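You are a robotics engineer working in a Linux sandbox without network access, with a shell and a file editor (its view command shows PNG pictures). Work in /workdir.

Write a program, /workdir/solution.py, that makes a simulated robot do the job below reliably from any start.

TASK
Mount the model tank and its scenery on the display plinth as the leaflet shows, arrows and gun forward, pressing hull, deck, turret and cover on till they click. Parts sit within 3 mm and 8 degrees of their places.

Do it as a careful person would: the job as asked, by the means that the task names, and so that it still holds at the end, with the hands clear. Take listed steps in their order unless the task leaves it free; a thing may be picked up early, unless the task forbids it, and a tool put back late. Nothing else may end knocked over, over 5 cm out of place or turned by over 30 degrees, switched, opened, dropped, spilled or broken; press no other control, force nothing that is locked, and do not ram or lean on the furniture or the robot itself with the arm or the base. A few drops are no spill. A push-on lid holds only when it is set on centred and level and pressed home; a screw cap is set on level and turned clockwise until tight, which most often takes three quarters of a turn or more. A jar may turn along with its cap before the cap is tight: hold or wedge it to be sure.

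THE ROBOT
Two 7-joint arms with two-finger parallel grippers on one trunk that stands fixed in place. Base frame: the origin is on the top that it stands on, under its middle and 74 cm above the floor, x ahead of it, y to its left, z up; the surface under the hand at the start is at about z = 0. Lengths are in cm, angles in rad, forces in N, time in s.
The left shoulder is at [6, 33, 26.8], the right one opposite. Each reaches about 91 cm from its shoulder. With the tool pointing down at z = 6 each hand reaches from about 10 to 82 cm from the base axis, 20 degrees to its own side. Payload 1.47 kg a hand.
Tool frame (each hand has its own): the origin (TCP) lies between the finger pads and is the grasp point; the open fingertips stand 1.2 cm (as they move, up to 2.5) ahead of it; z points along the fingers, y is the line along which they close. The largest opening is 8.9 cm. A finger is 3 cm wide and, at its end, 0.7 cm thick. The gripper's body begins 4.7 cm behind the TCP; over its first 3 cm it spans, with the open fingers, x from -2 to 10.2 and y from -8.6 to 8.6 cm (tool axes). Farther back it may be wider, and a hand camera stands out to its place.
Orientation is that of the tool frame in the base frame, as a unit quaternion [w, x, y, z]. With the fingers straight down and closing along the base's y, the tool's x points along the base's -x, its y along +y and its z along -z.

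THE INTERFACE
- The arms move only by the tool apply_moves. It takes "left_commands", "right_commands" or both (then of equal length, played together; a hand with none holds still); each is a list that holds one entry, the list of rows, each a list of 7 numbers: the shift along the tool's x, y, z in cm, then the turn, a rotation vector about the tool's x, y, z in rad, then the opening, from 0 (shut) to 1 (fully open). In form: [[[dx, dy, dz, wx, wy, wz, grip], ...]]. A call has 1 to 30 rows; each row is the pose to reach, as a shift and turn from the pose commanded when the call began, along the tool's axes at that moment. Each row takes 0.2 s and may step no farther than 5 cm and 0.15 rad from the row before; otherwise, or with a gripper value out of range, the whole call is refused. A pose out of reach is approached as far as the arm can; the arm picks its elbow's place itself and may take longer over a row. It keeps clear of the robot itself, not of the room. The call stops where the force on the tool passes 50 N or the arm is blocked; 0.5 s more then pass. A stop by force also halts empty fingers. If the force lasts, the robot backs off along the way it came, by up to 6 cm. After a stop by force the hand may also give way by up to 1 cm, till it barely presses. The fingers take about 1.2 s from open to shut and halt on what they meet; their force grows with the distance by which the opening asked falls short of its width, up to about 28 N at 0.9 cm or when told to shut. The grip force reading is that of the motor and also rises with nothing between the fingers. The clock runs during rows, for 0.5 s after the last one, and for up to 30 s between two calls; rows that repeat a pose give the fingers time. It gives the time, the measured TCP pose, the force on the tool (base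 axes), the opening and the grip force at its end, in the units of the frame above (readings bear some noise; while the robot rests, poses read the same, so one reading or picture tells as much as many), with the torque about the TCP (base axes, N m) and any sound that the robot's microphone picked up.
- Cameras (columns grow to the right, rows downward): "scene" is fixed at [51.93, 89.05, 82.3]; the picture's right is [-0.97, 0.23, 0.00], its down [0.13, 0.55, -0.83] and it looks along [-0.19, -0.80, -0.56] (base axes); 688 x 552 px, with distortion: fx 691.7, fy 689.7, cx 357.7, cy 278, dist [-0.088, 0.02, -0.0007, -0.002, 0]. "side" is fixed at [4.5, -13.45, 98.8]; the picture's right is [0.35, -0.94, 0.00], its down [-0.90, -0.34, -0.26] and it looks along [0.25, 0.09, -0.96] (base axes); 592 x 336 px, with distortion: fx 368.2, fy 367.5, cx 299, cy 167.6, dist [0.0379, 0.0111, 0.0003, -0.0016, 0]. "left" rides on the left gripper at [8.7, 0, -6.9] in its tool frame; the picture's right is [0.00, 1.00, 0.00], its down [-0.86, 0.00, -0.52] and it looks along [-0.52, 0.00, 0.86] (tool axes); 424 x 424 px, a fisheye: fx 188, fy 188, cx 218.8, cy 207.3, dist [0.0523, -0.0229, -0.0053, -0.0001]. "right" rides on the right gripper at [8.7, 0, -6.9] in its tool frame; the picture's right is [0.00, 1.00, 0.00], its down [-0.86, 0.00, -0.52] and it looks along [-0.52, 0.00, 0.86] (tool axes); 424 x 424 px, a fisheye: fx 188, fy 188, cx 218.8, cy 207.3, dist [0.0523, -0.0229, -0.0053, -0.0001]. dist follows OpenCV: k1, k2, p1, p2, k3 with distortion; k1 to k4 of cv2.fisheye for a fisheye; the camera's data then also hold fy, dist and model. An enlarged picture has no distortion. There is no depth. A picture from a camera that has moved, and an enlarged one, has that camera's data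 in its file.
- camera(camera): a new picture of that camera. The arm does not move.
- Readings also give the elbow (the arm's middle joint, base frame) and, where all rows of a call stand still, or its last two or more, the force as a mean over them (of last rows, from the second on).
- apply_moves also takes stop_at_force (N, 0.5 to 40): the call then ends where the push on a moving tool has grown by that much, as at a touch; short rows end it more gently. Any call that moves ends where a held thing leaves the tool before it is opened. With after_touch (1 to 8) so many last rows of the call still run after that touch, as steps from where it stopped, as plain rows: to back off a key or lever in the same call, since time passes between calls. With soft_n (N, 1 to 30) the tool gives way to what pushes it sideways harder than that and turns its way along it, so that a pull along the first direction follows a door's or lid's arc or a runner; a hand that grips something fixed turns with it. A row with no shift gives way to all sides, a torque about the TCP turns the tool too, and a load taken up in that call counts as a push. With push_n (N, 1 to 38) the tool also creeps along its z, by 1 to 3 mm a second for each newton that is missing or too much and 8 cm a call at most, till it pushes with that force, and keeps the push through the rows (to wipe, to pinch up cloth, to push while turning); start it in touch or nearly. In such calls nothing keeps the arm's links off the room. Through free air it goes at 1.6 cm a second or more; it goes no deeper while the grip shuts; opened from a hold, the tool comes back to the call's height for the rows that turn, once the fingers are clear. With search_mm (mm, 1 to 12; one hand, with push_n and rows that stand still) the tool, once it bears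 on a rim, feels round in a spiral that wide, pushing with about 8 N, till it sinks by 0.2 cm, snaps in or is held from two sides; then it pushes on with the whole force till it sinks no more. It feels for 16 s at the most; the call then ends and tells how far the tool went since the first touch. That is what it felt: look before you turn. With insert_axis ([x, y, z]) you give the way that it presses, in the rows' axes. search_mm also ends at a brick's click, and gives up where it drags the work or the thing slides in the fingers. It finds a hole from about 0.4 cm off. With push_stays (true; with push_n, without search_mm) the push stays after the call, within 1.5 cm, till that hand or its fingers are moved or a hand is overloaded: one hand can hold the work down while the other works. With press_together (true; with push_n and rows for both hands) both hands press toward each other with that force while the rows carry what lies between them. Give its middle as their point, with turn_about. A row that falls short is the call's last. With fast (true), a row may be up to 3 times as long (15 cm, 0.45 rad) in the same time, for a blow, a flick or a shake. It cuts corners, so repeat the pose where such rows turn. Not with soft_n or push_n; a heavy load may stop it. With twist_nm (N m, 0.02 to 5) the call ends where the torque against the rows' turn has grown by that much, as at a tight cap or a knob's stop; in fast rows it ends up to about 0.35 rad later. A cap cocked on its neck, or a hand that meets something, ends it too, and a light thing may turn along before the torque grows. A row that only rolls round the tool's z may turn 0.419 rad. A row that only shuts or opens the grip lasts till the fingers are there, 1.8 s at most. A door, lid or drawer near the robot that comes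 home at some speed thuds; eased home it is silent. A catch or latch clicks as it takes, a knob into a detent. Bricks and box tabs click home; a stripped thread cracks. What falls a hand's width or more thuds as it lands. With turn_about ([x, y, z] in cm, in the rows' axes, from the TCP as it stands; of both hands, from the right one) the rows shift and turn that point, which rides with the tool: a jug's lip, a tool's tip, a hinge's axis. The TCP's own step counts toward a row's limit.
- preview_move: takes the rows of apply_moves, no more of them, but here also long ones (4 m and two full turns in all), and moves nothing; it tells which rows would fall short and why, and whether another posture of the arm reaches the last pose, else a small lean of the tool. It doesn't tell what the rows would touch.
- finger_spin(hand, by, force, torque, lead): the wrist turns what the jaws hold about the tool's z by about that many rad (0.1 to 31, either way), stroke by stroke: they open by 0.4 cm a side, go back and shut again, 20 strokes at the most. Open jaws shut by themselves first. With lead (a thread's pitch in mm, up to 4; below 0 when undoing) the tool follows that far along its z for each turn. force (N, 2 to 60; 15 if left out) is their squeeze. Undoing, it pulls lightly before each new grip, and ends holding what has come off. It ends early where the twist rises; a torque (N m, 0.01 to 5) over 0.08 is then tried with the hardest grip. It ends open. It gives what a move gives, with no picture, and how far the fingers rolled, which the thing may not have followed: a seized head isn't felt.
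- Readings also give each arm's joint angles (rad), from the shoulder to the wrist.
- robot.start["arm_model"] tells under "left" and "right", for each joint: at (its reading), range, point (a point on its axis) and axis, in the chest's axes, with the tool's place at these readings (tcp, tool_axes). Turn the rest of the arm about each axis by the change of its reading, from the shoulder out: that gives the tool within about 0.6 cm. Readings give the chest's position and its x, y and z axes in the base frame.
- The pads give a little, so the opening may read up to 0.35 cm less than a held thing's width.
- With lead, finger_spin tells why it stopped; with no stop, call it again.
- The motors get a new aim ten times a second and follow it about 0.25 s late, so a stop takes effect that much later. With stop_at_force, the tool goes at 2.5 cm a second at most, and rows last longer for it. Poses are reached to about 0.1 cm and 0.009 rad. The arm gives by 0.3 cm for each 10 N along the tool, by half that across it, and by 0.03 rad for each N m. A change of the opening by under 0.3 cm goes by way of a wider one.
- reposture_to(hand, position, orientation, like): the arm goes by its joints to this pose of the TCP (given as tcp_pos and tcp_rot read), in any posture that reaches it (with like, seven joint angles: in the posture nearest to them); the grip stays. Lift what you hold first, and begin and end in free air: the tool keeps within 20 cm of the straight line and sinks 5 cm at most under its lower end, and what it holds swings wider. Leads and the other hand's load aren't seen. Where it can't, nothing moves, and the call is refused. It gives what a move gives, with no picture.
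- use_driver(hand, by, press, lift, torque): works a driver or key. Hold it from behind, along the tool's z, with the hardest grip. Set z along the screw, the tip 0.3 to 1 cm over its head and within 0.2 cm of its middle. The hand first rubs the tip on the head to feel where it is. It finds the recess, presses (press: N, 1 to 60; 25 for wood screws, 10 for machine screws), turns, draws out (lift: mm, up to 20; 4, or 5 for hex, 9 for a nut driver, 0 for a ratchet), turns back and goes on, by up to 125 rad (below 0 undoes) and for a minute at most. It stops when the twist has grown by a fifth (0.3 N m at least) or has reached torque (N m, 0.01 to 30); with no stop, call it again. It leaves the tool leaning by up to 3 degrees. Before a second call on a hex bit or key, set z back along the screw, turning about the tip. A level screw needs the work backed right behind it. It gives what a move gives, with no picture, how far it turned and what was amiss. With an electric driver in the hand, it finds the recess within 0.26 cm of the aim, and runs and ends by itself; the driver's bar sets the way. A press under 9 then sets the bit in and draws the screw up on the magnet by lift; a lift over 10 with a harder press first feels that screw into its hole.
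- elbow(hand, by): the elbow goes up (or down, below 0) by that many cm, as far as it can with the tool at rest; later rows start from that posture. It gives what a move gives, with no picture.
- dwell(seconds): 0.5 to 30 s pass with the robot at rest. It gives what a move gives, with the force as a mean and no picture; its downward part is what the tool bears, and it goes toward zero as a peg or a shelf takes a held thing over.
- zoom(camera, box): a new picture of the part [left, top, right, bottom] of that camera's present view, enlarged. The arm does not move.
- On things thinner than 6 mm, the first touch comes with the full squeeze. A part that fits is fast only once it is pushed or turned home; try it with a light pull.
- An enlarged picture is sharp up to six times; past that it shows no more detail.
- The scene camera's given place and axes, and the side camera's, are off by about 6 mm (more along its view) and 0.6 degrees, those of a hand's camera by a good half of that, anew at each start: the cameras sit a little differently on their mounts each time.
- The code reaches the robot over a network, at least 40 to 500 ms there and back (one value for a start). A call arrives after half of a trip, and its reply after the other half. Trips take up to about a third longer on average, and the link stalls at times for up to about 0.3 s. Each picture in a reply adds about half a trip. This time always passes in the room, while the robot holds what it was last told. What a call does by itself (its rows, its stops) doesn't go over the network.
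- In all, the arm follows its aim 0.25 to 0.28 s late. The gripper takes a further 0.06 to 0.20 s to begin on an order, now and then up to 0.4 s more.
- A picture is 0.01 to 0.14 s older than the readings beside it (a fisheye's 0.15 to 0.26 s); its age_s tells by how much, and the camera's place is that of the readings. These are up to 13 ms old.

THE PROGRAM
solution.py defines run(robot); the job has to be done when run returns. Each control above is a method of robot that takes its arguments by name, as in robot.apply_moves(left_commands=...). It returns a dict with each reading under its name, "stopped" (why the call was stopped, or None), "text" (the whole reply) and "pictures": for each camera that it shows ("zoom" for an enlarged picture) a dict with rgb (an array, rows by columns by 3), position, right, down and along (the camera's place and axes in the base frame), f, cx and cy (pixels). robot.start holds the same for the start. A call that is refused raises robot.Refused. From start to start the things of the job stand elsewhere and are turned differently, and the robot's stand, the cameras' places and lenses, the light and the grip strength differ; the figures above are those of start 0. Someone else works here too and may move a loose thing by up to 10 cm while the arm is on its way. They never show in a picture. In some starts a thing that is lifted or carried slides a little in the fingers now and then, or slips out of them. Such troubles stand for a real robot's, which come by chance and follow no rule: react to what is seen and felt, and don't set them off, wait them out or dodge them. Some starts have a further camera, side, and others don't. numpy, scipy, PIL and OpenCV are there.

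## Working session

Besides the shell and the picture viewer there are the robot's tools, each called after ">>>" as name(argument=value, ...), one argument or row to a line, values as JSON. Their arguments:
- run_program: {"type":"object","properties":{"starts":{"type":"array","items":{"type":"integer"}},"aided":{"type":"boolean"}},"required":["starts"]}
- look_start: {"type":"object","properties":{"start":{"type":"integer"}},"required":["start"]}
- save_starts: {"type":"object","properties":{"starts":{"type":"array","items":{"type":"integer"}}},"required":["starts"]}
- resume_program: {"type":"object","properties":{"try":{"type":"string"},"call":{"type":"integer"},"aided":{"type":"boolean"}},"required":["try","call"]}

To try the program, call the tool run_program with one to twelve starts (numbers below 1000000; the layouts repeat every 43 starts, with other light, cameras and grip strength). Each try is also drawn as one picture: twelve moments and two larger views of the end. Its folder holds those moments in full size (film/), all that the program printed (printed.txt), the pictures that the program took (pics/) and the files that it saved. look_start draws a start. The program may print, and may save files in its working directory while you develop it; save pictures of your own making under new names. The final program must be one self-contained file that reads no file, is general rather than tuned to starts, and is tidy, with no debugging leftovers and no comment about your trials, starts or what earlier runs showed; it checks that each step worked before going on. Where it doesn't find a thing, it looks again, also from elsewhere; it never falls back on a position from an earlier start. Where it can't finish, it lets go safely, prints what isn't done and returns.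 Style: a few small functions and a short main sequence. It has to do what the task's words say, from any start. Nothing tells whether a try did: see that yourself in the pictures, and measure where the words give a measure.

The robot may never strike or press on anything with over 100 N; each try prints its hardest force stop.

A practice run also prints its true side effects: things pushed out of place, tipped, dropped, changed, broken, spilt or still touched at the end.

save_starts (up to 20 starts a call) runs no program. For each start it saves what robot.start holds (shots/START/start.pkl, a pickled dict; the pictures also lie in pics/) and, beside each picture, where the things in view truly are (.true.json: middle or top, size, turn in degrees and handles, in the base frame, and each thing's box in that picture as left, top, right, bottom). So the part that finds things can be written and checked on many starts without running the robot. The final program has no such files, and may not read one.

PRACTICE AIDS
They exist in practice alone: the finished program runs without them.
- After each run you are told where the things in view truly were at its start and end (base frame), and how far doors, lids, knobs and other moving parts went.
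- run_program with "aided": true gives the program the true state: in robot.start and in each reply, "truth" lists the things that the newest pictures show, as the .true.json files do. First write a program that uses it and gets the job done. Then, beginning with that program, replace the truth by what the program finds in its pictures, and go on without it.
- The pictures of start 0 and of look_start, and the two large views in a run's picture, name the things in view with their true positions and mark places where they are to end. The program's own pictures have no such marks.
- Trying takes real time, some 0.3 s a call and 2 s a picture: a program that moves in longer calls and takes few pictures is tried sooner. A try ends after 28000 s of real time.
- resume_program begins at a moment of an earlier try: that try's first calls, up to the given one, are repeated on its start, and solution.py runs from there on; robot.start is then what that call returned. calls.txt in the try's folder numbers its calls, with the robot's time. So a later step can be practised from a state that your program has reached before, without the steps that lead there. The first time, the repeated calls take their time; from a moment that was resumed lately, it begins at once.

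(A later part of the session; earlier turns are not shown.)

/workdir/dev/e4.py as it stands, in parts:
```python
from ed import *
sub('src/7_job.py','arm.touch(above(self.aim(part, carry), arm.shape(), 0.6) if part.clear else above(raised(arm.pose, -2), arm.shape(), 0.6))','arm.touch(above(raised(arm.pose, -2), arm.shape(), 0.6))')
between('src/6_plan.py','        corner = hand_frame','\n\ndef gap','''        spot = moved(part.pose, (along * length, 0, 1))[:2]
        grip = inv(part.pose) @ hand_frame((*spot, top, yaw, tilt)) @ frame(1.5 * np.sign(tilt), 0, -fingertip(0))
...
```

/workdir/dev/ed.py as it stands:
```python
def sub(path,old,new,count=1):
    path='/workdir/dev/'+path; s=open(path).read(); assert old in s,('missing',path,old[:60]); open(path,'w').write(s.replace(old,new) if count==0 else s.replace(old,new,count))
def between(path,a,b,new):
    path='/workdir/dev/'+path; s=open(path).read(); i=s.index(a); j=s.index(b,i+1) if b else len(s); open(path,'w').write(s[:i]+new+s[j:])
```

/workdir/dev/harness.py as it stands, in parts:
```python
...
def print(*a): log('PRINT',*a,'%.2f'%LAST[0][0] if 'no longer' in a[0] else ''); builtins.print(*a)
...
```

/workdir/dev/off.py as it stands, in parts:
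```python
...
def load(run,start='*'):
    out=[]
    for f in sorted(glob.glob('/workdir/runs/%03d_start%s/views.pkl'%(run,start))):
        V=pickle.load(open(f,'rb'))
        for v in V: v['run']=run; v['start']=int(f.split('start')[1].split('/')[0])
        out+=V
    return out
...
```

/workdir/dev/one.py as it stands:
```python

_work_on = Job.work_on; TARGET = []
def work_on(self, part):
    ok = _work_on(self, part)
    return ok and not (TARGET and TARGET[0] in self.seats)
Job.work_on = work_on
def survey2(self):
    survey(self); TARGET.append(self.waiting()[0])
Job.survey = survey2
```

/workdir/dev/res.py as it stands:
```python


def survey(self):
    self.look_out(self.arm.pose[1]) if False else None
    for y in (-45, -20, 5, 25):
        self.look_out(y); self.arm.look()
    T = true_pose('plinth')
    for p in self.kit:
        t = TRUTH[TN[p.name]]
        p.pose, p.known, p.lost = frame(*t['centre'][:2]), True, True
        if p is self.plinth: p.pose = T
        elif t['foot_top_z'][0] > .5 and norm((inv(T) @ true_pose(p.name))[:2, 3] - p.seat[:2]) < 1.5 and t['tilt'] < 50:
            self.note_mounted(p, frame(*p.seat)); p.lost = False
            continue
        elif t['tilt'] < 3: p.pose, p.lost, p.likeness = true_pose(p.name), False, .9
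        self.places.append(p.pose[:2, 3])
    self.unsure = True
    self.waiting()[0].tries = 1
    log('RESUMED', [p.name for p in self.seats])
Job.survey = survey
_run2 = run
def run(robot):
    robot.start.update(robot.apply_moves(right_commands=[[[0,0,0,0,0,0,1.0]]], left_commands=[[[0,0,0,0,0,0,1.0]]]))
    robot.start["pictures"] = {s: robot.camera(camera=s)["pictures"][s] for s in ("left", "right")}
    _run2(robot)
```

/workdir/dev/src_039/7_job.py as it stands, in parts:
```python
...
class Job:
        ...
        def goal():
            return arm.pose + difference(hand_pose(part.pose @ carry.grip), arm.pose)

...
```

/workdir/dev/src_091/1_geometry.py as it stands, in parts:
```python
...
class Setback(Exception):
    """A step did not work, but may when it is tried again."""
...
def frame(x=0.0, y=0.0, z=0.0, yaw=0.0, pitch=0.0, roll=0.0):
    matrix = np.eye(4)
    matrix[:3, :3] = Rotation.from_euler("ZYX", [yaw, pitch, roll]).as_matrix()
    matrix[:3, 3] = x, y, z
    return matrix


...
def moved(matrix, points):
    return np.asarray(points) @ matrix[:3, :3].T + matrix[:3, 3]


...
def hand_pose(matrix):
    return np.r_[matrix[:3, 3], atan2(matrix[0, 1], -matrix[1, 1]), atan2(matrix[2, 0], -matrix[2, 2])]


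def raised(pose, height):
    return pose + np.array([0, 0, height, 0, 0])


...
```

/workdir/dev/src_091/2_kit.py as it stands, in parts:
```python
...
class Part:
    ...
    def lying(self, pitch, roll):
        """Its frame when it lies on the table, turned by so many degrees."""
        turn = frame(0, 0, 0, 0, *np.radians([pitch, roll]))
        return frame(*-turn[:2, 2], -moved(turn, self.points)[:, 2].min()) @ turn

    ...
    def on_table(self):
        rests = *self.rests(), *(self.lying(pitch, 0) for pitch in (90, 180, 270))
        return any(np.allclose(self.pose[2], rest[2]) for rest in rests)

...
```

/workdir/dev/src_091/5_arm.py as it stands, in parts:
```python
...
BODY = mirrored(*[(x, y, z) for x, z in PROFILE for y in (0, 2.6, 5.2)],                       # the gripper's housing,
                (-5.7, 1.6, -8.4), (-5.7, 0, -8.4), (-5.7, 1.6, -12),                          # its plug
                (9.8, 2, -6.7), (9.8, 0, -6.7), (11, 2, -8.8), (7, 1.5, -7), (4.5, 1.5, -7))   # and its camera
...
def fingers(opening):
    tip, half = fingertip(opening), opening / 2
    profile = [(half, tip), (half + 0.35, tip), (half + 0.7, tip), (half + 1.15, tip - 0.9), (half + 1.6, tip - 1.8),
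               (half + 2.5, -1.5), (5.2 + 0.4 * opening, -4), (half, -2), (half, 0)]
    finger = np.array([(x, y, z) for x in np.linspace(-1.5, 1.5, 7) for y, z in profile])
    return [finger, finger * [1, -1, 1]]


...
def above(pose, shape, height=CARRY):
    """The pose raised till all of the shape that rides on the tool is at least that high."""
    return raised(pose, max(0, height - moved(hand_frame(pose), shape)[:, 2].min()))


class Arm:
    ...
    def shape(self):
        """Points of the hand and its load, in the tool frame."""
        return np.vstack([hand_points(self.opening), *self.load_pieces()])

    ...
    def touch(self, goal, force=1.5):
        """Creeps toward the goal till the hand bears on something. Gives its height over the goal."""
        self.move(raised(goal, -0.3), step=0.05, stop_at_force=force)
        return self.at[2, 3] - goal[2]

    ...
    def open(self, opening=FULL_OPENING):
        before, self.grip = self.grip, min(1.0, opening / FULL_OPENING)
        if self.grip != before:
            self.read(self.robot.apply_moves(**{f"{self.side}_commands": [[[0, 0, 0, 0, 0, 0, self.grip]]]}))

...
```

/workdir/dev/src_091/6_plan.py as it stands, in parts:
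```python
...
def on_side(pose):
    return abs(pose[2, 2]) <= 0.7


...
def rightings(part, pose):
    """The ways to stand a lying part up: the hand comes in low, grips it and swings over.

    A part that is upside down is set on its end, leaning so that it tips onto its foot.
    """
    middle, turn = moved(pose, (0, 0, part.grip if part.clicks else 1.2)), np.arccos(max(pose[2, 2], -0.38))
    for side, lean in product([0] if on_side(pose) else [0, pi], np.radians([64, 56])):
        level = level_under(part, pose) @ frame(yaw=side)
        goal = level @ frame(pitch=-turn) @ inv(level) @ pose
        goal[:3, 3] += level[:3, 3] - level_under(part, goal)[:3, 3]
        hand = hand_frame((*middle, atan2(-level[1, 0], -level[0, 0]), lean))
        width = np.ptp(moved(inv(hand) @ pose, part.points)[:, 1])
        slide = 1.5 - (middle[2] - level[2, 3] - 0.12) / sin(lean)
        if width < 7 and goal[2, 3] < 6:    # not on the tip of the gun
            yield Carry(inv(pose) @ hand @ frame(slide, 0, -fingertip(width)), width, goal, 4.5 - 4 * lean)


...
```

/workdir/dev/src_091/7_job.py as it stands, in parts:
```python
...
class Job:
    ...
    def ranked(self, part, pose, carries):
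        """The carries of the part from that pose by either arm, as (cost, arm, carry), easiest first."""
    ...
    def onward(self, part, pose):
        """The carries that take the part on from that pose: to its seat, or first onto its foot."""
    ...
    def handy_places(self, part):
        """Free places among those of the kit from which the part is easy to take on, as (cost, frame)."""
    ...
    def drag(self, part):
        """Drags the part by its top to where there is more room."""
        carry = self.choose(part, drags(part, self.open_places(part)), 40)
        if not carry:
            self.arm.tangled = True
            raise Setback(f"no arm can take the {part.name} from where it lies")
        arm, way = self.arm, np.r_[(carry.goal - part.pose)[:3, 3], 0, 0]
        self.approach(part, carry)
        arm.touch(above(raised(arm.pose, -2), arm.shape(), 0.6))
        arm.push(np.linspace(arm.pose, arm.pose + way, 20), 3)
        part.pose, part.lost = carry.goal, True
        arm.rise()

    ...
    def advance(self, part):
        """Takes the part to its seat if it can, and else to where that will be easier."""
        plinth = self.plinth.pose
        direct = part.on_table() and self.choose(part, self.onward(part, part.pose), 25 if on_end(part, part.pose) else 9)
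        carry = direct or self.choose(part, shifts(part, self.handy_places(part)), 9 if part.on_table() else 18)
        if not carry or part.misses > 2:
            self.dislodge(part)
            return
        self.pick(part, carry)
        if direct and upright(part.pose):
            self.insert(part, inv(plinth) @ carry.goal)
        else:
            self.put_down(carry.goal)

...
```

```bash
cd /workdir; cut -c1-220 runs/090*/log.txt | head -40; echo ------; cut -c1-220 runs/088*/log.txt | head -30
```

```text
[0] ===== wall t 0
[10] RESUMED []
[16] inspect plinth [ 18. -11.] 0.92  ('err', [-0.03, 0.29, 0.0, 1.0])
[22] inspect wall [ 29. -27.] 0.81 LOW ([28.36, -27.68, 0.0, 135.0], 'lying', ([28.7, -27.9, 1.2], -45.0, 180, [0.0, 2.3]))
[35] calibrated right [ 0.351  0.307 -0.195 -0.002 -0.001  0.003] ('err', [-0.01, -0.06, 0.0, -0.3])
[36] choose 9 ('right', [26.92, -26.24, 2.56, -0.79, 1.12], [29.75, -29.07, 3.44, -0.79, -0.84], np.float64(1.7))
[38] measure wall 0.84 fit moved 0.09 ([28.66, -27.93, 0.0, 135.12], 'lying', ([28.7, -27.9, 1.2], -45.0, 180, [0.0, 2.3]))
[41] measure wall 0.85 fit moved 0.06 ([28.68, -27.93, 0.0, 135.14], 'lying', ([28.7, -27.9, 1.2], -45.0, 180, [0.0, 2.3]))
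[45] MOVED miniature brick wall [28.7, -27.9, 1.2] -45.0 -> [28.8, -27.9, 2.0] -45.0 180
[46] picked w 1.01 11.9 0.61
[47] SLID wall [   0.     -0.01    0.03 -112.  ] hand tilt -0.84 z 10.9 tilt 68
[48] WARN elbow right [6.85, -62.18, 32.9] [29.76, -29.04, 4.48] [1.428, -1.333, -1.765, 2.461, -0.716, 1.412, 1.304]
[49] WARN elbow right [7.36, -62.14, 32.46] [29.8, -29.03, 3.52] [1.44, -1.335, -1.794, 2.457, -0.733, 1.395, 1.295]
[49]    touch 0.03 [0.1, 0.4, 0.0] 0 ('off', [0.07, -19.61, -1.3, 81.0], 'tilt', 68)
[50] MOVED miniature brick wall [28.3, -27.6, 2.1] 135.0 -> [25.8, -25.0, 1.2] -45.0 180
[50] WARN elbow right [7.36, -62.14, 32.46] [29.8, -29.03, 3.51] [1.44, -1.335, -1.794, 2.457, -0.735, 1.395, 1.295]
[51] put_down [ 29.02 -28.33   1.66 -45.   -67.67  -0.  ] ([25.8, -25.0, 1.2], -45.0, 180, [0.0, 2.3])
[61] inspect wall [ 25. -26.] 0.84  ([25.86, -25.09, 0.0, 135.0], 'lying', ([25.8, -25.0, 1.2], -45.0, 180, [0.0, 2.3]))
[61] choose 9 None
[62] choose 9 ('right', [25.86, -25.09, 3.2, 0.79, 0.0], [28.24, -29.84, 3.2, -0.0, 0.0], np.float64(2.1))
[65] measure wall 0.88 fit moved 0.05 ([25.79, -25.13, 0.0, 134.89], 'lying', ([25.8, -25.0, 1.2], -45.0, 180, [0.0, 2.3]))
[68] measure wall 0.89 fit moved 0.02 ([25.78, -25.15, 0.0, 135.0], 'lying', ([25.8, -25.0, 1.2], -45.0, 180, [0.0, 2.3]))
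[72] MOVED miniature brick wall [25.9, -25.1, 1.2] -45.0 -> [25.8, -25.1, 2.0] -45.0 180
[73] picked w 3.56 16.9 2.94
[76]    touch 0.00 [-0.9, -0.2, 1.1] 0 ('off', [-1.65, -20.99, -1.3, -144.0], 'tilt', 180)
[78] put_down [ 28.24 -29.84   2.27  90.     0.   180.  ] ([28.3, -29.8, 1.2], -90.0, 180, [0.0, 2.3])
[85] inspect wall [ 28. -30.] 0.83  ([28.41, -29.93, 0.0, 90.0], 'lying', ([28.3, -29.8, 1.2], -90.0, 180, [0.0, 2.3]))
[86] choose 9 ('right', [28.41, -27.89, 2.56, -1.57, 1.12], [28.41, -31.89, 3.44, -1.57, -0.84], np.float64(0.9))
[90] measure wall 0.83 fit moved 0.07 ([28.3, -29.8, 0.0, 90.03], 'lying', ([28.3, -29.8, 1.2], -90.0, 180, [0.0, 2.3]))
[93] measure wall 0.84 fit moved 0.08 ([28.29, -29.79, 0.0, 90.06], 'lying', ([28.3, -29.8, 1.2], -90.0, 180, [0.0, 2.3]))
[97] MOVED miniature brick wall [28.3, -29.8, 1.2] -90.0 -> [28.4, -29.8, 1.9] -90.0 180
[98] picked w 0.98 12.8 0.59
[100] SLID wall [  -0.03   -0.09    0.02 -112.  ] hand tilt -0.84 z 10.8 tilt 68
[102]    touch -0.01 [0.5, 0.0, 0.1] 0 ('off', [-1.6, -21.07, -1.3, 36.0], 'tilt', 68)
[103] MOVED miniature brick wall [28.5, -29.8, 2.1] 90.0 -> [28.5, -25.8, 1.2] -90.0 180
[104] put_down [ 28.41 -30.85   1.66 -90.   -67.67   0.  ] ([28.5, -25.8, 1.2], -90.0, 180, [0.0, 2.3])
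[112] inspect wall [ 28. -26.] 0.84  ([28.5, -25.84, 0.0, 90.0], 'lying', ([28.5, -25.8, 1.2], -90.0, 180, [0.0, 2.3]))
[113] choose 9 ('right', [28.5, -23.8, 2.56, -1.57, 1.12], [28.5, -27.8, 3.44, -1.57, -0.84], np.float64(1.8))
[117] measure wall 0.84 fit moved 0.04 ([28.42, -25.79, 0.0, 90.1], 'lying', ([28.5, -25.8, 1.2], -90.0, 180, [0.0, 2.3]))
[120] measure wall 0.85 fit moved 0.05 ([28.45, -25.77, 0.0, 90.15], 'lying', ([28.5, -25.8, 1.2], -90.0, 180, [0.0, 2.3]))
------
[0] ===== wall t 0
[11] RESUMED ['wall', 'name plate', 'drums']
[17] inspect plinth [ 32. -26.] 0.89  ('err', [-0.01, -0.3, 0.0, -1.0])
[19] measure plinth 0.92 fit moved 0.03 ('err', [-0.03, -0.3, 0.0, -0.81])
[21] WARN in_seat name plate 0.56 ('off', [-0.03, 0.02, 0.0, 180.0], 'tilt', 0)
[23] DONE wall ('off', [-0.07, 0.03, 0.0, 180.0], 'tilt', 0)
[23] ===== tree t 939.1
[29] inspect tree [ 46. -39.] 0.80 LOW ([45.57, -39.46, 0.0, 170.0], 'lying', ([45.2, -39.2, 0.8], -94.0, 99, [-0.8, 2.5]))
[29] choose 9 None
[29] choose 9 None
[42] calibrated right [ 0.29   0.003 -0.575 -0.003  0.003 -0.002] ('err', [-0.07, 0.08, 0.0, -0.16])
[43] choose 40 ('right', [45.74, -40.05, 4.67, -0.79, 0.21], [39.74, -40.05, 4.67, -0.79, 0.21], np.float64(11.3))
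[45] measure tree 0.75 fit moved 0.24 ([46.22, -39.38, 0.0, 168.01], 'lying', ([45.2, -39.2, 0.8], -94.0, 99, [-0.8, 2.5]))
[48] MOVED miniature fir tree [45.2, -39.2, 0.8] -94.0 -> [45.1, -39.6, 0.8] -91.0 98
[48]    touch 1.24 [0.3, -0.4, 0.9] 0 ('off', [5.72, 11.06, -1.3, -2.0], 'tilt', 98)
[50] DRAGGED [ 40.54 -39.63   1.16] ([45.1, -39.6, 0.8], -90.0, 99, [-0.9, 2.5])
[58] inspect tree [ 46. -40.] 0.89  ([46.17, -39.72, 0.0, 165.0], 'lying', ([45.1, -39.6, 0.8], -90.0, 99, [-0.9, 2.5]))
[58] choose 9 None
[58] choose 9 None
[58] WARN make_room False ([32.5, -26.0, 1.2], -89.0, 0, [0.0, 2.4]) ([45.1, -39.6, 0.8], -90.0, 99, [-0.9, 2.5])
[59] choose 40 ('right', [46.36, -38.9, 4.67, 0.79, 0.21], [40.36, -38.9, 4.67, 0.79, 0.21], np.float64(11.7))
[62] measure tree 0.61 fit moved 0.22 ([46.27, -39.82, 0.0, 168.01], 'lying', ([45.1, -39.6, 0.8], -90.0, 99, [-0.9, 2.5]))
[65]    touch 1.29 [1.0, 0.4, 0.5] 0 ('off', [5.72, 11.06, -1.3, -1.0], 'tilt', 99)
[67] DRAGGED [ 41.12 -39.97   1.16] ([45.1, -39.6, 0.8], -90.0, 99, [-0.9, 2.5])
[74] inspect tree [ 46. -40.] 0.90  ([46.14, -39.76, 0.0, 165.0], 'lying', ([45.1, -39.6, 0.8], -90.0, 99, [-0.9, 2.5]))
[74] choose 9 None
[74] choose 9 None
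[75] choose 40 ('right', [45.65, -40.59, 4.67, -1.57, 0.21], [39.65, -40.59, 4.67, -1.57, 0.21], np.float64(11.8))
[79] measure tree 0.88 fit moved 0.21 ([46.23, -39.73, 0.0, 167.38], 'lying', ([45.1, -39.6, 0.8], -90.0, 99, [-0.9, 2.5]))
[82]    touch 1.36 [0.1, 0.0, 1.0] 0 ('off', [5.72, 11.06, -1.3, -1.0], 'tilt', 99)
```

```bash
cd /workdir/dev; cat ed.py; cat stub.py | head -30; cat > e1.py <<'E'
from ed import *
sub('src/6_plan.py','''    A part that is upside down is set on its end, leaning so that it tips onto its foot.
''','''    A tank part that is upside down is set on its end, leaning so that it tips onto its foot; scenery is laid on its side.
''')
sub('src/6_plan.py','''    for side, lean in product([0] if on_side(pose) else [0, pi], np.radians([64, 56])):
''','''    sides = [0] if on_side(pose) else [0, pi] if part.clicks else [pi / 2, -pi / 2]
    for side, lean in product(sides, np.radians([64, 56])):
''')
sub('src/7_job.py','''        arm.touch(above(raised(arm.pose, -2), arm.shape(), 0.6))
''','''        if arm.touch(above(raised(arm.pose, -2), arm.shape(), 0.6)) < -0.1:
            raise Setback(f"the fingers missed the {part.name}")
''')
E
python3 e1.py; ./build.sh
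```

```text
def sub(path,old,new,count=1):
    path='/workdir/dev/'+path; s=open(path).read(); assert old in s,('missing',path,old[:60]); open(path,'w').write(s.replace(old,new) if count==0 else s.replace(old,new,count))
def between(path,a,b,new):
    path='/workdir/dev/'+path; s=open(path).read(); i=s.index(a); j=s.index(b,i+1) if b else len(s); open(path,'w').write(s[:i]+new+s[j:])


# ================================================================ STUBS (truth)
def lookout(y): return (27,y-8.7,27,pi/2,0)
def _survey(self):
    self.use(self.right)
    for y in (-48,-20,8):
        self.right.travel(lookout(y)); self.right.look()
    for p in self.kit: p.pose=true_pose(p.name)
def _find(self,part):
    self.use(self.right); part.pose=true_pose(part.name)
    if part.pose is None: raise Setback('unseen '+part.name)
    if not self.right.load: self.right.open(FULL_OPENING)
    self.right.travel(lookout(np.clip(part.pose[1,3]+6,-52,8)))
    self.right.look(moved(part.pose,part.points)); part.pose=true_pose(part.name)
def _measure(self,arm,part):
    old=part.pose
    view=arm.look(moved(part.pose,part.points),arm.load_pieces() if arm.load and arm.load.name!='cover' else [])
    t=true_pose(part.name)
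    if norm(t[:2,3]-old[:2,3])>1: part.pose=t; raise Setback('moved')
    part.pose=fit(view,part,t)
    if part.name=='tree': part.pose[:3,:3]=old[:3,:3]
    log('measure',part.name,brief(part.pose)[:4],'err',brief(inv(t)@part.pose)[[0,1,3]],'sup %.2f'%support(view,part,part.pose))
def _feel(self,arm):
    view=arm.look(moved(arm.at@arm.hold,arm.load.points))
    t=TRUTH[TN[arm.load.name]]
    log('feel',arm.load.name,moved(inv(arm.at@arm.hold),t['centre']).round(2),'tilt',t['tilt'],'w',arm.opening,'q',arm.robot.last[arm.side+'_joint angles'])
def _check(self,arm,part):
    arm.look(moved(part.pose,part.points))
def _recover(self,part):
1350 sol.py
```

```bash
cd /workdir/dev; cat > z1.py <<'E'
from off import *
import glob
class R:
    Refused=Exception
    start=pickle.load(open(sorted(glob.glob('/workdir/shots/*/start.pkl'))[0],'rb'))
j=Job(R())
j.plinth.pose=frame(30,20,0,0)
for name,fall in (('drums',(0,180)),('wall',(0,180)),('drums',(0,106)),('drums',(95,0))):
    p=next(q for q in j.parts if q.name==name); p.known=True
    for yaw in (0,pi/4,pi/2,3*pi/4):
        p.pose=frame(28,-20,0,yaw)@p.lying(*fall)
        out=[]
        for cost,arm,c in j.ranked(p,p.pose,j.onward(p,p.pose))[:2]:
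            e=p.pose@c.grip,c.goal@c.grip
            out.append((round(cost,1),arm.side,round(c.width,2),hand_pose(e[0])[2:].round(2).tolist(),hand_pose(e[1])[2:].round(2).tolist(),[round(moved(x,BODY)[:,2].min(),2) for x in e],round(moved(e[0],np.vstack(fingers(c.width)))[:,2].min(),2)))
        print(name,fall,round(yaw,2),out)
    p.pose=None
E
python3 z1.py | sed 's/np.float64//g'
```

```text
drums (0, 180) 0 [((28.2), 'right', (2.0), [2.56, 1.57, 1.12], [2.07, 1.57, -0.84], [(1.12), (-0.8)], (0.12)), ((29.6), 'right', (2.0), [2.56, -1.57, 1.12], [2.07, -1.57, -0.84], [(1.12), (-0.8)], (0.12))]
drums (0, 180) 0.79 [((29.0), 'right', (2.0), [2.56, -0.79, 1.12], [2.07, -0.79, -0.84], [(1.12), (-0.8)], (0.12)), ((29.6), 'right', (2.0), [2.56, 2.36, 1.12], [2.07, 2.36, -0.84], [(1.12), (-0.8)], (0.12))]
drums (0, 180) 1.57 [((51.6), 'right', (2.0), [2.56, -0.0, 1.12], [2.07, -0.0, -0.84], [(1.12), (-0.8)], (0.12)), ((61.5), 'right', (2.0), [2.56, -3.14, 1.12], [2.07, -3.14, -0.84], [(1.12), (-0.8)], (0.12))]
drums (0, 180) 2.36 [((95.8), 'right', (2.0), [2.56, -2.36, 1.12], [2.07, -2.36, -0.84], [(1.12), (-0.8)], (0.12)), ((109.4), 'right', (2.0), [2.56, 0.79, 1.12], [2.07, 0.79, -0.84], [(1.12), (-0.8)], (0.12))]
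wall (0, 180) 0 [((25.6), 'right', (3.6), [2.53, 1.57, 1.12], [2.2, 1.57, -0.84], [(1.09), (-0.66)], (0.12)), ((27.0), 'right', (3.6), [2.53, -1.57, 1.12], [2.2, -1.57, -0.84], [(1.09), (-0.66)], (0.12))]
wall (0, 180) 0.79 [((26.5), 'right', (3.6), [2.53, -0.79, 1.12], [2.2, -0.79, -0.84], [(1.09), (-0.66)], (0.12)), ((27.3), 'right', (3.6), [2.53, 2.36, 1.12], [2.2, 2.36, -0.84], [(1.09), (-0.66)], (0.12))]
wall (0, 180) 1.57 [((47.7), 'right', (3.6), [2.53, -0.0, 1.12], [2.2, -0.0, -0.84], [(1.09), (-0.66)], (0.12)), ((59.1), 'right', (3.6), [2.53, -3.14, 1.12], [2.2, -3.14, -0.84], [(1.09), (-0.66)], (0.12))]
wall (0, 180) 2.36 [((91.5), 'right', (3.6), [2.53, -2.36, 1.12], [2.2, -2.36, -0.84], [(1.09), (-0.66)], (0.12)), ((106.9), 'left', (3.6), [2.53, -2.36, 1.12], [2.2, -2.36, -0.84], [(1.09), (-0.66)], (0.12))]
drums (0, 106) 0 [((0.3), 'right', (2.0), [2.56, 1.57, 1.12], [2.38, 1.57, -0.73], [(1.12), (0.8)], (0.12)), ((35.7), 'right', (2.0), [2.76, 1.57, 0.98], [2.06, 1.57, -0.87], [(2.73), (-1.14)], (0.12))]
drums (0, 106) 0.79 [((2.0), 'right', (2.0), [2.56, 2.36, 1.12], [2.38, 2.36, -0.73], [(1.12), (0.8)], (0.12)), ((35.8), 'right', (2.0), [2.76, 2.36, 0.98], [2.06, 2.36, -0.87], [(2.73), (-1.14)], (0.12))]
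drums (0, 106) 1.57 [((32.6), 'right', (2.0), [2.56, 3.14, 1.12], [2.38, 3.14, -0.73], [(1.12), (0.8)], (0.12)), ((62.3), 'left', (2.0), [2.56, 3.14, 1.12], [2.38, 3.14, -0.73], [(1.12), (0.8)], (0.12))]
drums (0, 106) 2.36 [((59.4), 'right', (2.0), [2.56, -2.36, 1.12], [2.38, -2.36, -0.73], [(1.12), (0.8)], (0.12)), ((70.2), 'left', (2.0), [2.56, -2.36, 1.12], [2.38, -2.36, -0.73], [(1.12), (0.8)], (0.12))]
drums (95, 0) 0 [((24.7), 'right', (1.6), [2.76, -3.14, 0.98], [2.81, -3.14, -0.68], [(2.73), (1.85)], (0.12)), ((26.3), 'right', (1.6), [2.56, -3.14, 1.12], [3.03, -3.14, -0.54], [(1.12), (3.73)], (0.12))]
drums (95, 0) 0.79 [((38.7), 'right', (1.6), [2.56, -2.36, 1.12], [3.03, -2.36, -0.54], [(1.12), (3.73)], (0.12)), ((39.3), 'left', (1.6), [2.56, -2.36, 1.12], [3.03, -2.36, -0.54], [(1.12), (3.73)], (0.12))]
drums (95, 0) 1.57 [((1.8), 'right', (1.6), [2.56, -1.57, 1.12], [3.03, -1.57, -0.54], [(1.12), (3.73)], (0.12)), ((2.0), 'right', (1.6), [2.76, -1.57, 0.98], [2.81, -1.57, -0.68], [(2.73), (1.85)], (0.12))]
drums (95, 0) 2.36 [((0.9), 'right', (1.6), [2.76, -0.79, 0.98], [2.81, -0.79, -0.68], [(2.73), (1.85)], (0.12)), ((1.4), 'right', (1.6), [2.56, -0.79, 1.12], [3.03, -0.79, -0.54], [(1.12), (3.73)], (0.12))]
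```

```bash
cd /workdir/dev; cat > e1.py <<'E'
from ed import *
between('src/6_plan.py','    A tank part that is upside down','    for side, lean in product(sides','''    If it is upside down, scenery is first laid on its side, and a tank part is leant on its end so that it tips over.
    """
    middle = moved(pose, (0, 0, part.grip if part.clicks else 1.2))
    sides, turn = [0], np.arccos(max(pose[2, 2], -0.38))
    if not on_side(pose):
        sides, turn = ([0, pi], turn) if part.clicks else ([pi / 2, -pi / 2], 1.45)
''')
E
python3 e1.py; ./build.sh; python3 z1.py | sed 's/np.float64//g' | head -8; cut -c1-200 /workdir/runs/083_start12/log.txt | grep -A14 "===== tree" | head -60
```

```text
1352 sol.py
drums (0, 180) 0 [((0.3), 'right', (2.0), [2.56, 1.57, 1.12], [2.71, 1.57, -0.33], [(1.12), (5.84)], (0.12)), ((0.9), 'right', (2.0), [2.76, 1.57, 0.98], [2.46, 1.57, -0.47], [(2.73), (3.96)], (0.12))]
drums (0, 180) 0.79 [((0.9), 'right', (2.0), [2.76, -0.79, 0.98], [2.46, -0.79, -0.47], [(2.73), (3.96)], (0.12)), ((1.0), 'right', (2.0), [2.76, 2.36, 0.98], [2.46, 2.36, -0.47], [(2.73), (3.96)], (0.12))]
drums (0, 180) 1.57 [((16.2), 'right', (2.0), [2.76, -3.14, 0.98], [2.46, -3.14, -0.47], [(2.73), (3.96)], (0.12)), ((17.6), 'right', (2.0), [2.56, -3.14, 1.12], [2.71, -3.14, -0.33], [(1.12), (5.84)], (0.12))]
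drums (0, 180) 2.36 [((15.6), 'left', (2.0), [2.56, -2.36, 1.12], [2.71, -2.36, -0.33], [(1.12), (5.84)], (0.12)), ((23.0), 'right', (2.0), [2.56, -2.36, 1.12], [2.71, -2.36, -0.33], [(1.12), (5.84)], (0.12))]
wall (0, 180) 0 [((0.3), 'right', (3.6), [2.53, 1.57, 1.12], [2.62, 1.57, -0.33], [(1.09), (5.75)], (0.12)), ((0.9), 'right', (3.6), [2.72, 1.57, 0.98], [2.47, 1.57, -0.47], [(2.69), (3.98)], (0.12))]
wall (0, 180) 0.79 [((0.9), 'right', (3.6), [2.72, -0.79, 0.98], [2.47, -0.79, -0.47], [(2.69), (3.98)], (0.12)), ((1.0), 'right', (3.6), [2.72, 2.36, 0.98], [2.47, 2.36, -0.47], [(2.69), (3.98)], (0.12))]
wall (0, 180) 1.57 [((15.8), 'right', (3.6), [2.72, -3.14, 0.98], [2.47, -3.14, -0.47], [(2.69), (3.98)], (0.12)), ((17.3), 'right', (3.6), [2.53, -3.14, 1.12], [2.62, -3.14, -0.33], [(1.09), (5.75)], (0.12))]
wall (0, 180) 2.36 [((13.8), 'left', (3.6), [2.53, -2.36, 1.12], [2.62, -2.36, -0.33], [(1.09), (5.75)], (0.12)), ((22.2), 'right', (3.6), [2.53, -2.36, 1.12], [2.62, -2.36, -0.33], [(1.09), (5.75)], (0.12))]
[251] ===== tree t 608.1
[252] choose 9 ('right', [21.0, -18.38, 3.2, 1.13, 0.0], [34.04, -33.82, 4.5, 0.01, 0.0], np.float64(1.5))
[254] measure tree 0.98 fit moved 0.03 ('err', [0.07, -0.05, 0.0, -20.56])
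[257] measure tree 0.96 fit moved 0.04 ('err', [0.04, -0.08, 0.0, -19.34])
[261] MOVED miniature fir tree [21.1, -18.3, 2.1] 36.0 -> [21.1, -18.2, 2.9] 36.0 0
[262] picked w 2.01 17.8 1.39
[265] DROP tree 7
[266] PRINT Setback: the tree slipped out of the fingers. 
[275] inspect tree [ 17. -27.] 0.95  ([17.46, -27.66, 0.0, -25.0], 'lying', ([18.1, -28.1, 0.8], -121.0, 99, [-0.9, 2.5]))
[277] measure plinth 0.94 fit moved 0.10 ('err', [-0.04, 0.09, 0.0, -0.49])
[279] WARN in_seat name plate 0.58 ('off', [-0.03, 0.02, 0.0, 180.0], 'tilt', 0)
[280] choose 9 None
[281] choose 9 ('right', [17.46, -27.66, 3.0, -0.44, -0.38], [23.84, -30.03, 3.0, 1.57, -0.38], np.float64(4.7))
[284] measure tree 0.96 fit moved 0.02 ([17.27, -27.66, 0.0, -25.58], 'lying', ([18.1, -28.1, 0.8], -121.0, 99, [-0.9, 2.5]))
[286] WARN elbow right [-6.4, -59.23, 32.41] [17.13, -27.77, 3.46] [0.956, -1.388, -1.496, 3.091, -1.107, 1.485, 1.3]
--
[431] ===== tree t 987.9
[437] inspect tree [ 47. -39.] 0.86 LOW ([46.21, -39.39, 0.0, 170.0], 'lying', ([45.2, -39.2, 0.8], -94.0, 99, [-0.8, 2.5]))
[437] choose 9 None
[438] choose 9 ('right', [45.2, -39.21, 2.74, 1.4, -0.21], [17.35, -45.78, 2.74, -0.79, -0.21], np.float64(8.1))
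[441] measure tree 0.85 fit moved 0.17 ([46.37, -39.37, 0.0, 171.4], 'lying', ([45.2, -39.2, 0.8], -94.0, 99, [-0.8, 2.5]))
[444] measure tree 0.85 fit moved 0.28 ([46.31, -39.57, 0.0, 167.29], 'lying', ([45.2, -39.2, 0.8], -94.0, 99, [-0.8, 2.5]))
[448] MOVED miniature fir tree [45.1, -39.2, 0.8] -94.0 -> [45.2, -39.1, 1.6] -94.0 99
[449] picked w 4.22 27.3 3.6
[452]    touch -0.00 [0.3, 0.9, 0.1] 0 ('off', [11.43, -16.74, -1.3, -128.0], 'tilt', 99)
[454] put_down [ 15.93 -47.21   1.16 135.     0.    99.  ] ([17.4, -45.8, 0.8], 143.0, 99, [-0.9, 2.5])
[462] inspect tree [ 17. -48.] 0.94  ([16.86, -46.48, 0.0, 45.0], 'lying', ([17.4, -45.8, 0.8], 143.0, 99, [-0.9, 2.5]))
[463] choose 9 ('right', [18.42, -44.92, 2.56, -2.36, 1.12], [15.53, -47.81, 2.93, -2.36, -0.61], np.float64(0.7))
[467] measure tree 0.94 fit moved 0.19 ([16.88, -46.43, 0.0, 46.93], 'lying', ([17.4, -45.8, 0.8], 143.0, 99, [-0.9, 2.5]))
[470] measure tree 0.95 fit moved 0.12 ([16.88, -46.49, 0.0, 46.87], 'lying', ([17.4, -45.8, 0.8], 143.0, 99, [-0.9, 2.5]))
[474] MOVED miniature fir tree [17.5, -45.9, 0.8] 144.0 -> [17.5, -45.9, 1.7] 144.0 99
```

```bash
cd /workdir/dev; cat > e1.py <<'E'
from ed import *
sub('src/7_job.py','''self.handy_places(part)), 9 if part.on_table() else 18)''','''self.handy_places(part)), 8 + part.tries if part.on_table() else 18)''')
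E
python3 e1.py; ./build.sh harness.py res.py one.py
```

```text
1352 sol.py
```

>>> resume_program(
  try="057_start3",
  call=86,
  aided=true,
)

```text
start 3: the program ran to its end; ended at 541 s after 148 calls; force stops 0; side effects: none; picture: runs/092_start3/film.png
truly, at the start (base frame, cm): display plinth middle [18.0, -11.3, 1.2], turned 54.0 degrees; miniature brick wall middle [40.2, -36.6, 1.2], turned 9.0 degrees; name plate middle [35.9, 14.4, 1.0], turned 114.0 degrees; miniature fir tree middle [34.3, -3.7, 2.1], turned 149.0 degrees; miniature oil drums middle [36.3, -30.4, 0.9], turned 63.0 degrees; tracked lower hull middle [20.2, -29.2, 0.9], turned -102.0 degrees; model deck middle [32.9, -13.5, 0.5], turned 120.0 degrees; model turret middle [44.3, -18.9, 0.7], turned 92.0 degrees; clear display cover middle [19.4, 18.0, 2.9], turned 86.0 degrees; display case leaflet middle [58.3, -7.1, 13.3], turned -92.0 degrees; toy tank carton middle [62.0, 29.1, 15.0], turned -92.0 degrees; toy tank carton middle [62.0, 29.5, 5.0], turned -89.0 degrees
truly, at the end (base frame, cm): display plinth middle [18.1, -11.2, 1.2], turned 53.0 degrees; miniature brick wall middle [12.5, -15.9, 2.5], turned 54.0 degrees; name plate middle [35.9, 14.4, 1.0], turned 114.0 degrees; miniature fir tree middle [34.3, -3.7, 2.1], turned 149.0 degrees; miniature oil drums middle [36.3, -30.4, 0.9], turned 63.0 degrees; tracked lower hull middle [20.2, -29.2, 0.9], turned -102.0 degrees; model deck middle [32.9, -13.5, 0.5], turned 120.0 degrees; model turret middle [44.3, -18.9, 0.7], turned 92.0 degrees; clear display cover middle [19.4, 18.0, 2.9], turned 86.0 degrees; toy tank carton middle [62.0, 29.1, 15.0], turned -92.0 degrees; toy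 tank leaflet middle [58.9, 65.5, 13.3], turned -90.0 degrees; commander figure middle [40.0, 46.0, 1.7], turned -90.0 degrees
Not mounted: name plate, drums, tree, hull, deck, turret, cover.
```

```bash
cd /workdir; cut -c1-200 runs/092*/log.txt | grep -v "measure\|MOVED" | head -50
```

```text
[0] ===== wall t 0
[10] RESUMED []
[16] inspect plinth [ 18. -11.] 0.92  ('err', [-0.02, 0.3, 0.0, 1.0])
[22] inspect wall [ 28. -28.] 0.82 LOW ([28.39, -27.69, 0.0, 135.0], 'lying', ([28.7, -27.9, 1.2], -45.0, 180, [0.0, 2.3]))
[22] choose 9 None
[35] calibrated right [ 0.4    0.265 -0.189 -0.004 -0.003  0.001] ('err', [-0.01, -0.06, 0.0, -0.25])
[36] choose 9 ('right', [28.39, -27.69, 3.24, -0.79, 0.0], [28.7, -27.9, 3.24, -0.0, 0.0], np.float64(0.5))
[46] picked w 0.95 12.6 0.57
[49]    touch 0.01 [-0.5, 0.1, 1.2] 0 ('off', [0.12, -20.19, -1.3, -54.0], 'tilt', 180)
[51] put_down [ 28.7  -27.9    2.27 180.     0.   180.  ] ([28.8, -27.8, 1.2], 0.0, 180, [0.0, 2.3])
[58] inspect wall [ 29. -29.] 0.85  ([28.8, -27.91, 0.0, 0.0], 'lying', ([28.8, -27.8, 1.2], 0.0, 180, [0.0, 2.3]))
[59] choose 9 ('right', [28.8, -29.9, 2.53, 1.57, 1.12], [28.8, -26.9, 2.62, 1.57, -0.33], np.float64(0.4))
[70] picked w 3.59 16.8 2.97
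[71] SLID wall [ -0.1   -0.02  -0.01 -83.  ] hand tilt -0.33 z 10.2 tilt 97
[73]    touch 0.09 [0.4, -1.1, 0.7] 0 ('off', [0.04, -20.25, -1.3, -54.0], 'tilt', 97)
[75] put_down [ 28.8  -26.92   0.62   0.     0.    96.92] ([28.8, -28.0, 0.4], 0.0, 95, [-0.1, 1.0])
[82] inspect wall [ 29. -27.] 0.92  ([28.83, -27.95, 0.0, -90.0], 'lying', ([28.8, -28.0, 0.4], 0.0, 95, [-0.1, 1.0]))
[83] choose 9 ('right', [28.83, -29.54, 2.72, 1.57, 0.98], [28.83, -25.56, 2.38, 1.57, -0.68], np.float64(1.5))
[94] picked w 3.4 17.2 2.78
[95] SLID wall [ -0.01  -0.05   0.01 -93.  ] hand tilt -0.68 z 10.2 tilt 1
[97]    touch 0.09 [0.2, -0.5, 0.2] 0 ('off', [0.12, -20.19, -0.9, -54.0], 'tilt', 1)
[99] put_down [ 28.83 -27.95   0.     0.     0.    -0.  ] ([28.7, -27.9, 1.2], 0.0, 0, [0.0, 2.3])
[106] inspect wall [ 28. -28.] 0.92  ('err', [0.03, -0.13, 0.0, 0.0])
[107] choose 9 ('right', [28.73, -28.03, 3.48, 0.0, -0.21], [12.41, -16.14, 4.78, 0.94, -0.21], np.float64(2.1))
[118] picked w 0.69 9.4 0.41
[124]    touch 0.51 [-0.4, -0.7, -0.1] 0 ('off', [0.12, -0.29, 0.5, 0.0], 'tilt', 0)
[126]    touch 0.48 [-0.2, -1.2, 0.5] 0 ('off', [0.25, 0.05, 0.5, 0.0], 'tilt', 0)
[127]    wiggle 18 0.38 0
[128]    touch 0.40 [0.2, 0.0, 0.4] 0 ('off', [0.11, 0.07, 0.4, 0.0], 'tilt', 0)
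[129]    wiggle 28 -0.03 0
[130]    touch -0.03 [0.2, -0.4, -0.2] 0 ('off', [0.08, -0.06, 0.0, 1.0], 'tilt', 0)
[133] DONE wall ('off', [0.08, -0.06, 0.0, 1.0], 'tilt', 0)
[135] PRINT Not mounted: name plate, drums, tree, hull, deck, turret, cover. 
[135] END real 237 cpu 36 pics 35
```

>>> resume_program(
  try="083_start5",
  call=167,
  aided=true,
)

```text
start 5: the program ran to its end; ended at 1256 s after 389 calls; force stops 0; side effects: none; picture: runs/093_start5/film.png
truly, at the start (base frame, cm): display plinth middle [30.7, -9.5, 1.2], turned 40.0 degrees; miniature brick wall middle [39.8, 3.3, 1.2], turned 38.0 degrees; name plate middle [27.6, -28.7, 1.0], turned 94.0 degrees; miniature fir tree middle [46.4, -20.8, 2.1], turned 124.0 degrees; miniature oil drums middle [48.3, 9.1, 0.9], turned 47.0 degrees; tracked lower hull middle [20.5, -25.5, 0.9], turned -75.0 degrees; model deck middle [36.5, -27.7, 0.5], turned -76.0 degrees; model turret middle [47.0, -32.3, 0.7], turned -109.0 degrees; clear display cover middle [27.1, 22.0, 2.9], turned 40.0 degrees; toy tank carton middle [67.0, 29.1, 15.0], turned -92.0 degrees; display case leaflet middle [64.0, -12.9, 13.3], turned -92.0 degrees; toy tank carton middle [67.0, 29.5, 5.0], turned -89.0 degrees; commander figure middle [45.0, 46.0, 1.7], turned -90.0 degrees; turret roof middle [36.5, 45.1, 0.8], turned -84.0 degrees
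truly, at the end (base frame, cm): display plinth middle [32.8, -11.7, 1.2], turned 39.0 degrees; miniature brick wall middle [26.2, -15.0, 2.5], turned 39.0 degrees; name plate middle [28.6, -17.5, 2.3], turned 39.0 degrees; miniature fir tree middle [46.4, -20.8, 2.1], turned 124.0 degrees; miniature oil drums middle [39.8, -7.6, 2.2], turned -140.0 degrees; tracked lower hull middle [20.5, -25.5, 0.9], turned -75.0 degrees; model deck middle [36.5, -27.7, 0.5], turned -76.0 degrees; model turret middle [47.0, -32.3, 0.7], turned -109.0 degrees; clear display cover middle [27.1, 22.0, 2.9], turned 40.0 degrees; toy tank carton middle [67.0, 29.1, 15.0], turned -92.0 degrees; commander figure middle [45.0, 46.0, 1.7], turned -90.0 degrees
Setback: the fingers did not close on the drums.
Setback: the fingers did not close on the drums.
Setback: the fingers did not close on the drums.
Setback: the left arm fell short.
Setback: the right arm fell short.
Setback: it found no way there; nothing moved.
Setback: the right arm fell short.
Setback: the drums did not show at the expected place.
Not mounted: tree, hull, deck, turret, cover.
```

>>> resume_program(
  try="083_start12",
  call=407,
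  aided=true,
)

```text
start 12: the program ran to its end; ended at 1481 s after 236 calls; force stops 0; side effects: none; picture: runs/094_start12/film.png
truly, at the start (base frame, cm): display plinth middle [32.5, -25.9, 1.2], turned -89.0 degrees; miniature brick wall middle [48.7, -28.1, 1.2], turned -174.0 degrees; name plate middle [39.3, -43.4, 1.0], turned -60.0 degrees; miniature fir tree middle [21.1, -18.3, 2.1], turned 36.0 degrees; miniature oil drums middle [24.0, 2.6, 0.9], turned 52.0 degrees; tracked lower hull middle [16.6, -46.6, 0.9], turned 23.0 degrees; model deck middle [43.2, -35.0, 0.5], turned 158.0 degrees; model turret middle [29.6, -42.3, 0.7], turned 163.0 degrees; clear display cover middle [35.1, -8.5, 2.9], turned 3.0 degrees; toy tank carton middle [67.0, 9.1, 15.0], turned -92.0 degrees; display case leaflet middle [63.6, -30.5, 13.3], turned -92.0 degrees; toy tank carton middle [67.0, 9.5, 5.0], turned -89.0 degrees; commander figure middle [45.0, 26.0, 1.7], turned -90.0 degrees; turret roof middle [36.5, 25.1, 0.8], turned -84.0 degrees
truly, at the end (base frame, cm): display plinth middle [32.5, -26.0, 1.2], turned -89.0 degrees; miniature brick wall middle [34.1, -18.7, 2.5], turned 91.0 degrees; name plate middle [30.6, -19.1, 2.3], turned 91.0 degrees; miniature fir tree middle [34.0, -34.0, 3.4], turned 68.0 degrees; miniature oil drums middle [31.4, -34.0, 2.2], turned -89.0 degrees; tracked lower hull middle [26.1, -29.8, 2.1], turned -97.0 degrees; model deck middle [43.2, -34.6, 0.5], turned 158.0 degrees; model turret middle [29.6, -42.3, 0.7], turned 163.0 degrees; clear display cover middle [35.1, -8.5, 2.9], turned 3.0 degrees; toy tank leaflet middle [63.9, 45.5, 13.3], turned -90.0 degrees
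Setback: the fingers met something on their way down to the tree.
Not mounted: hull, deck, turret, cover.
```

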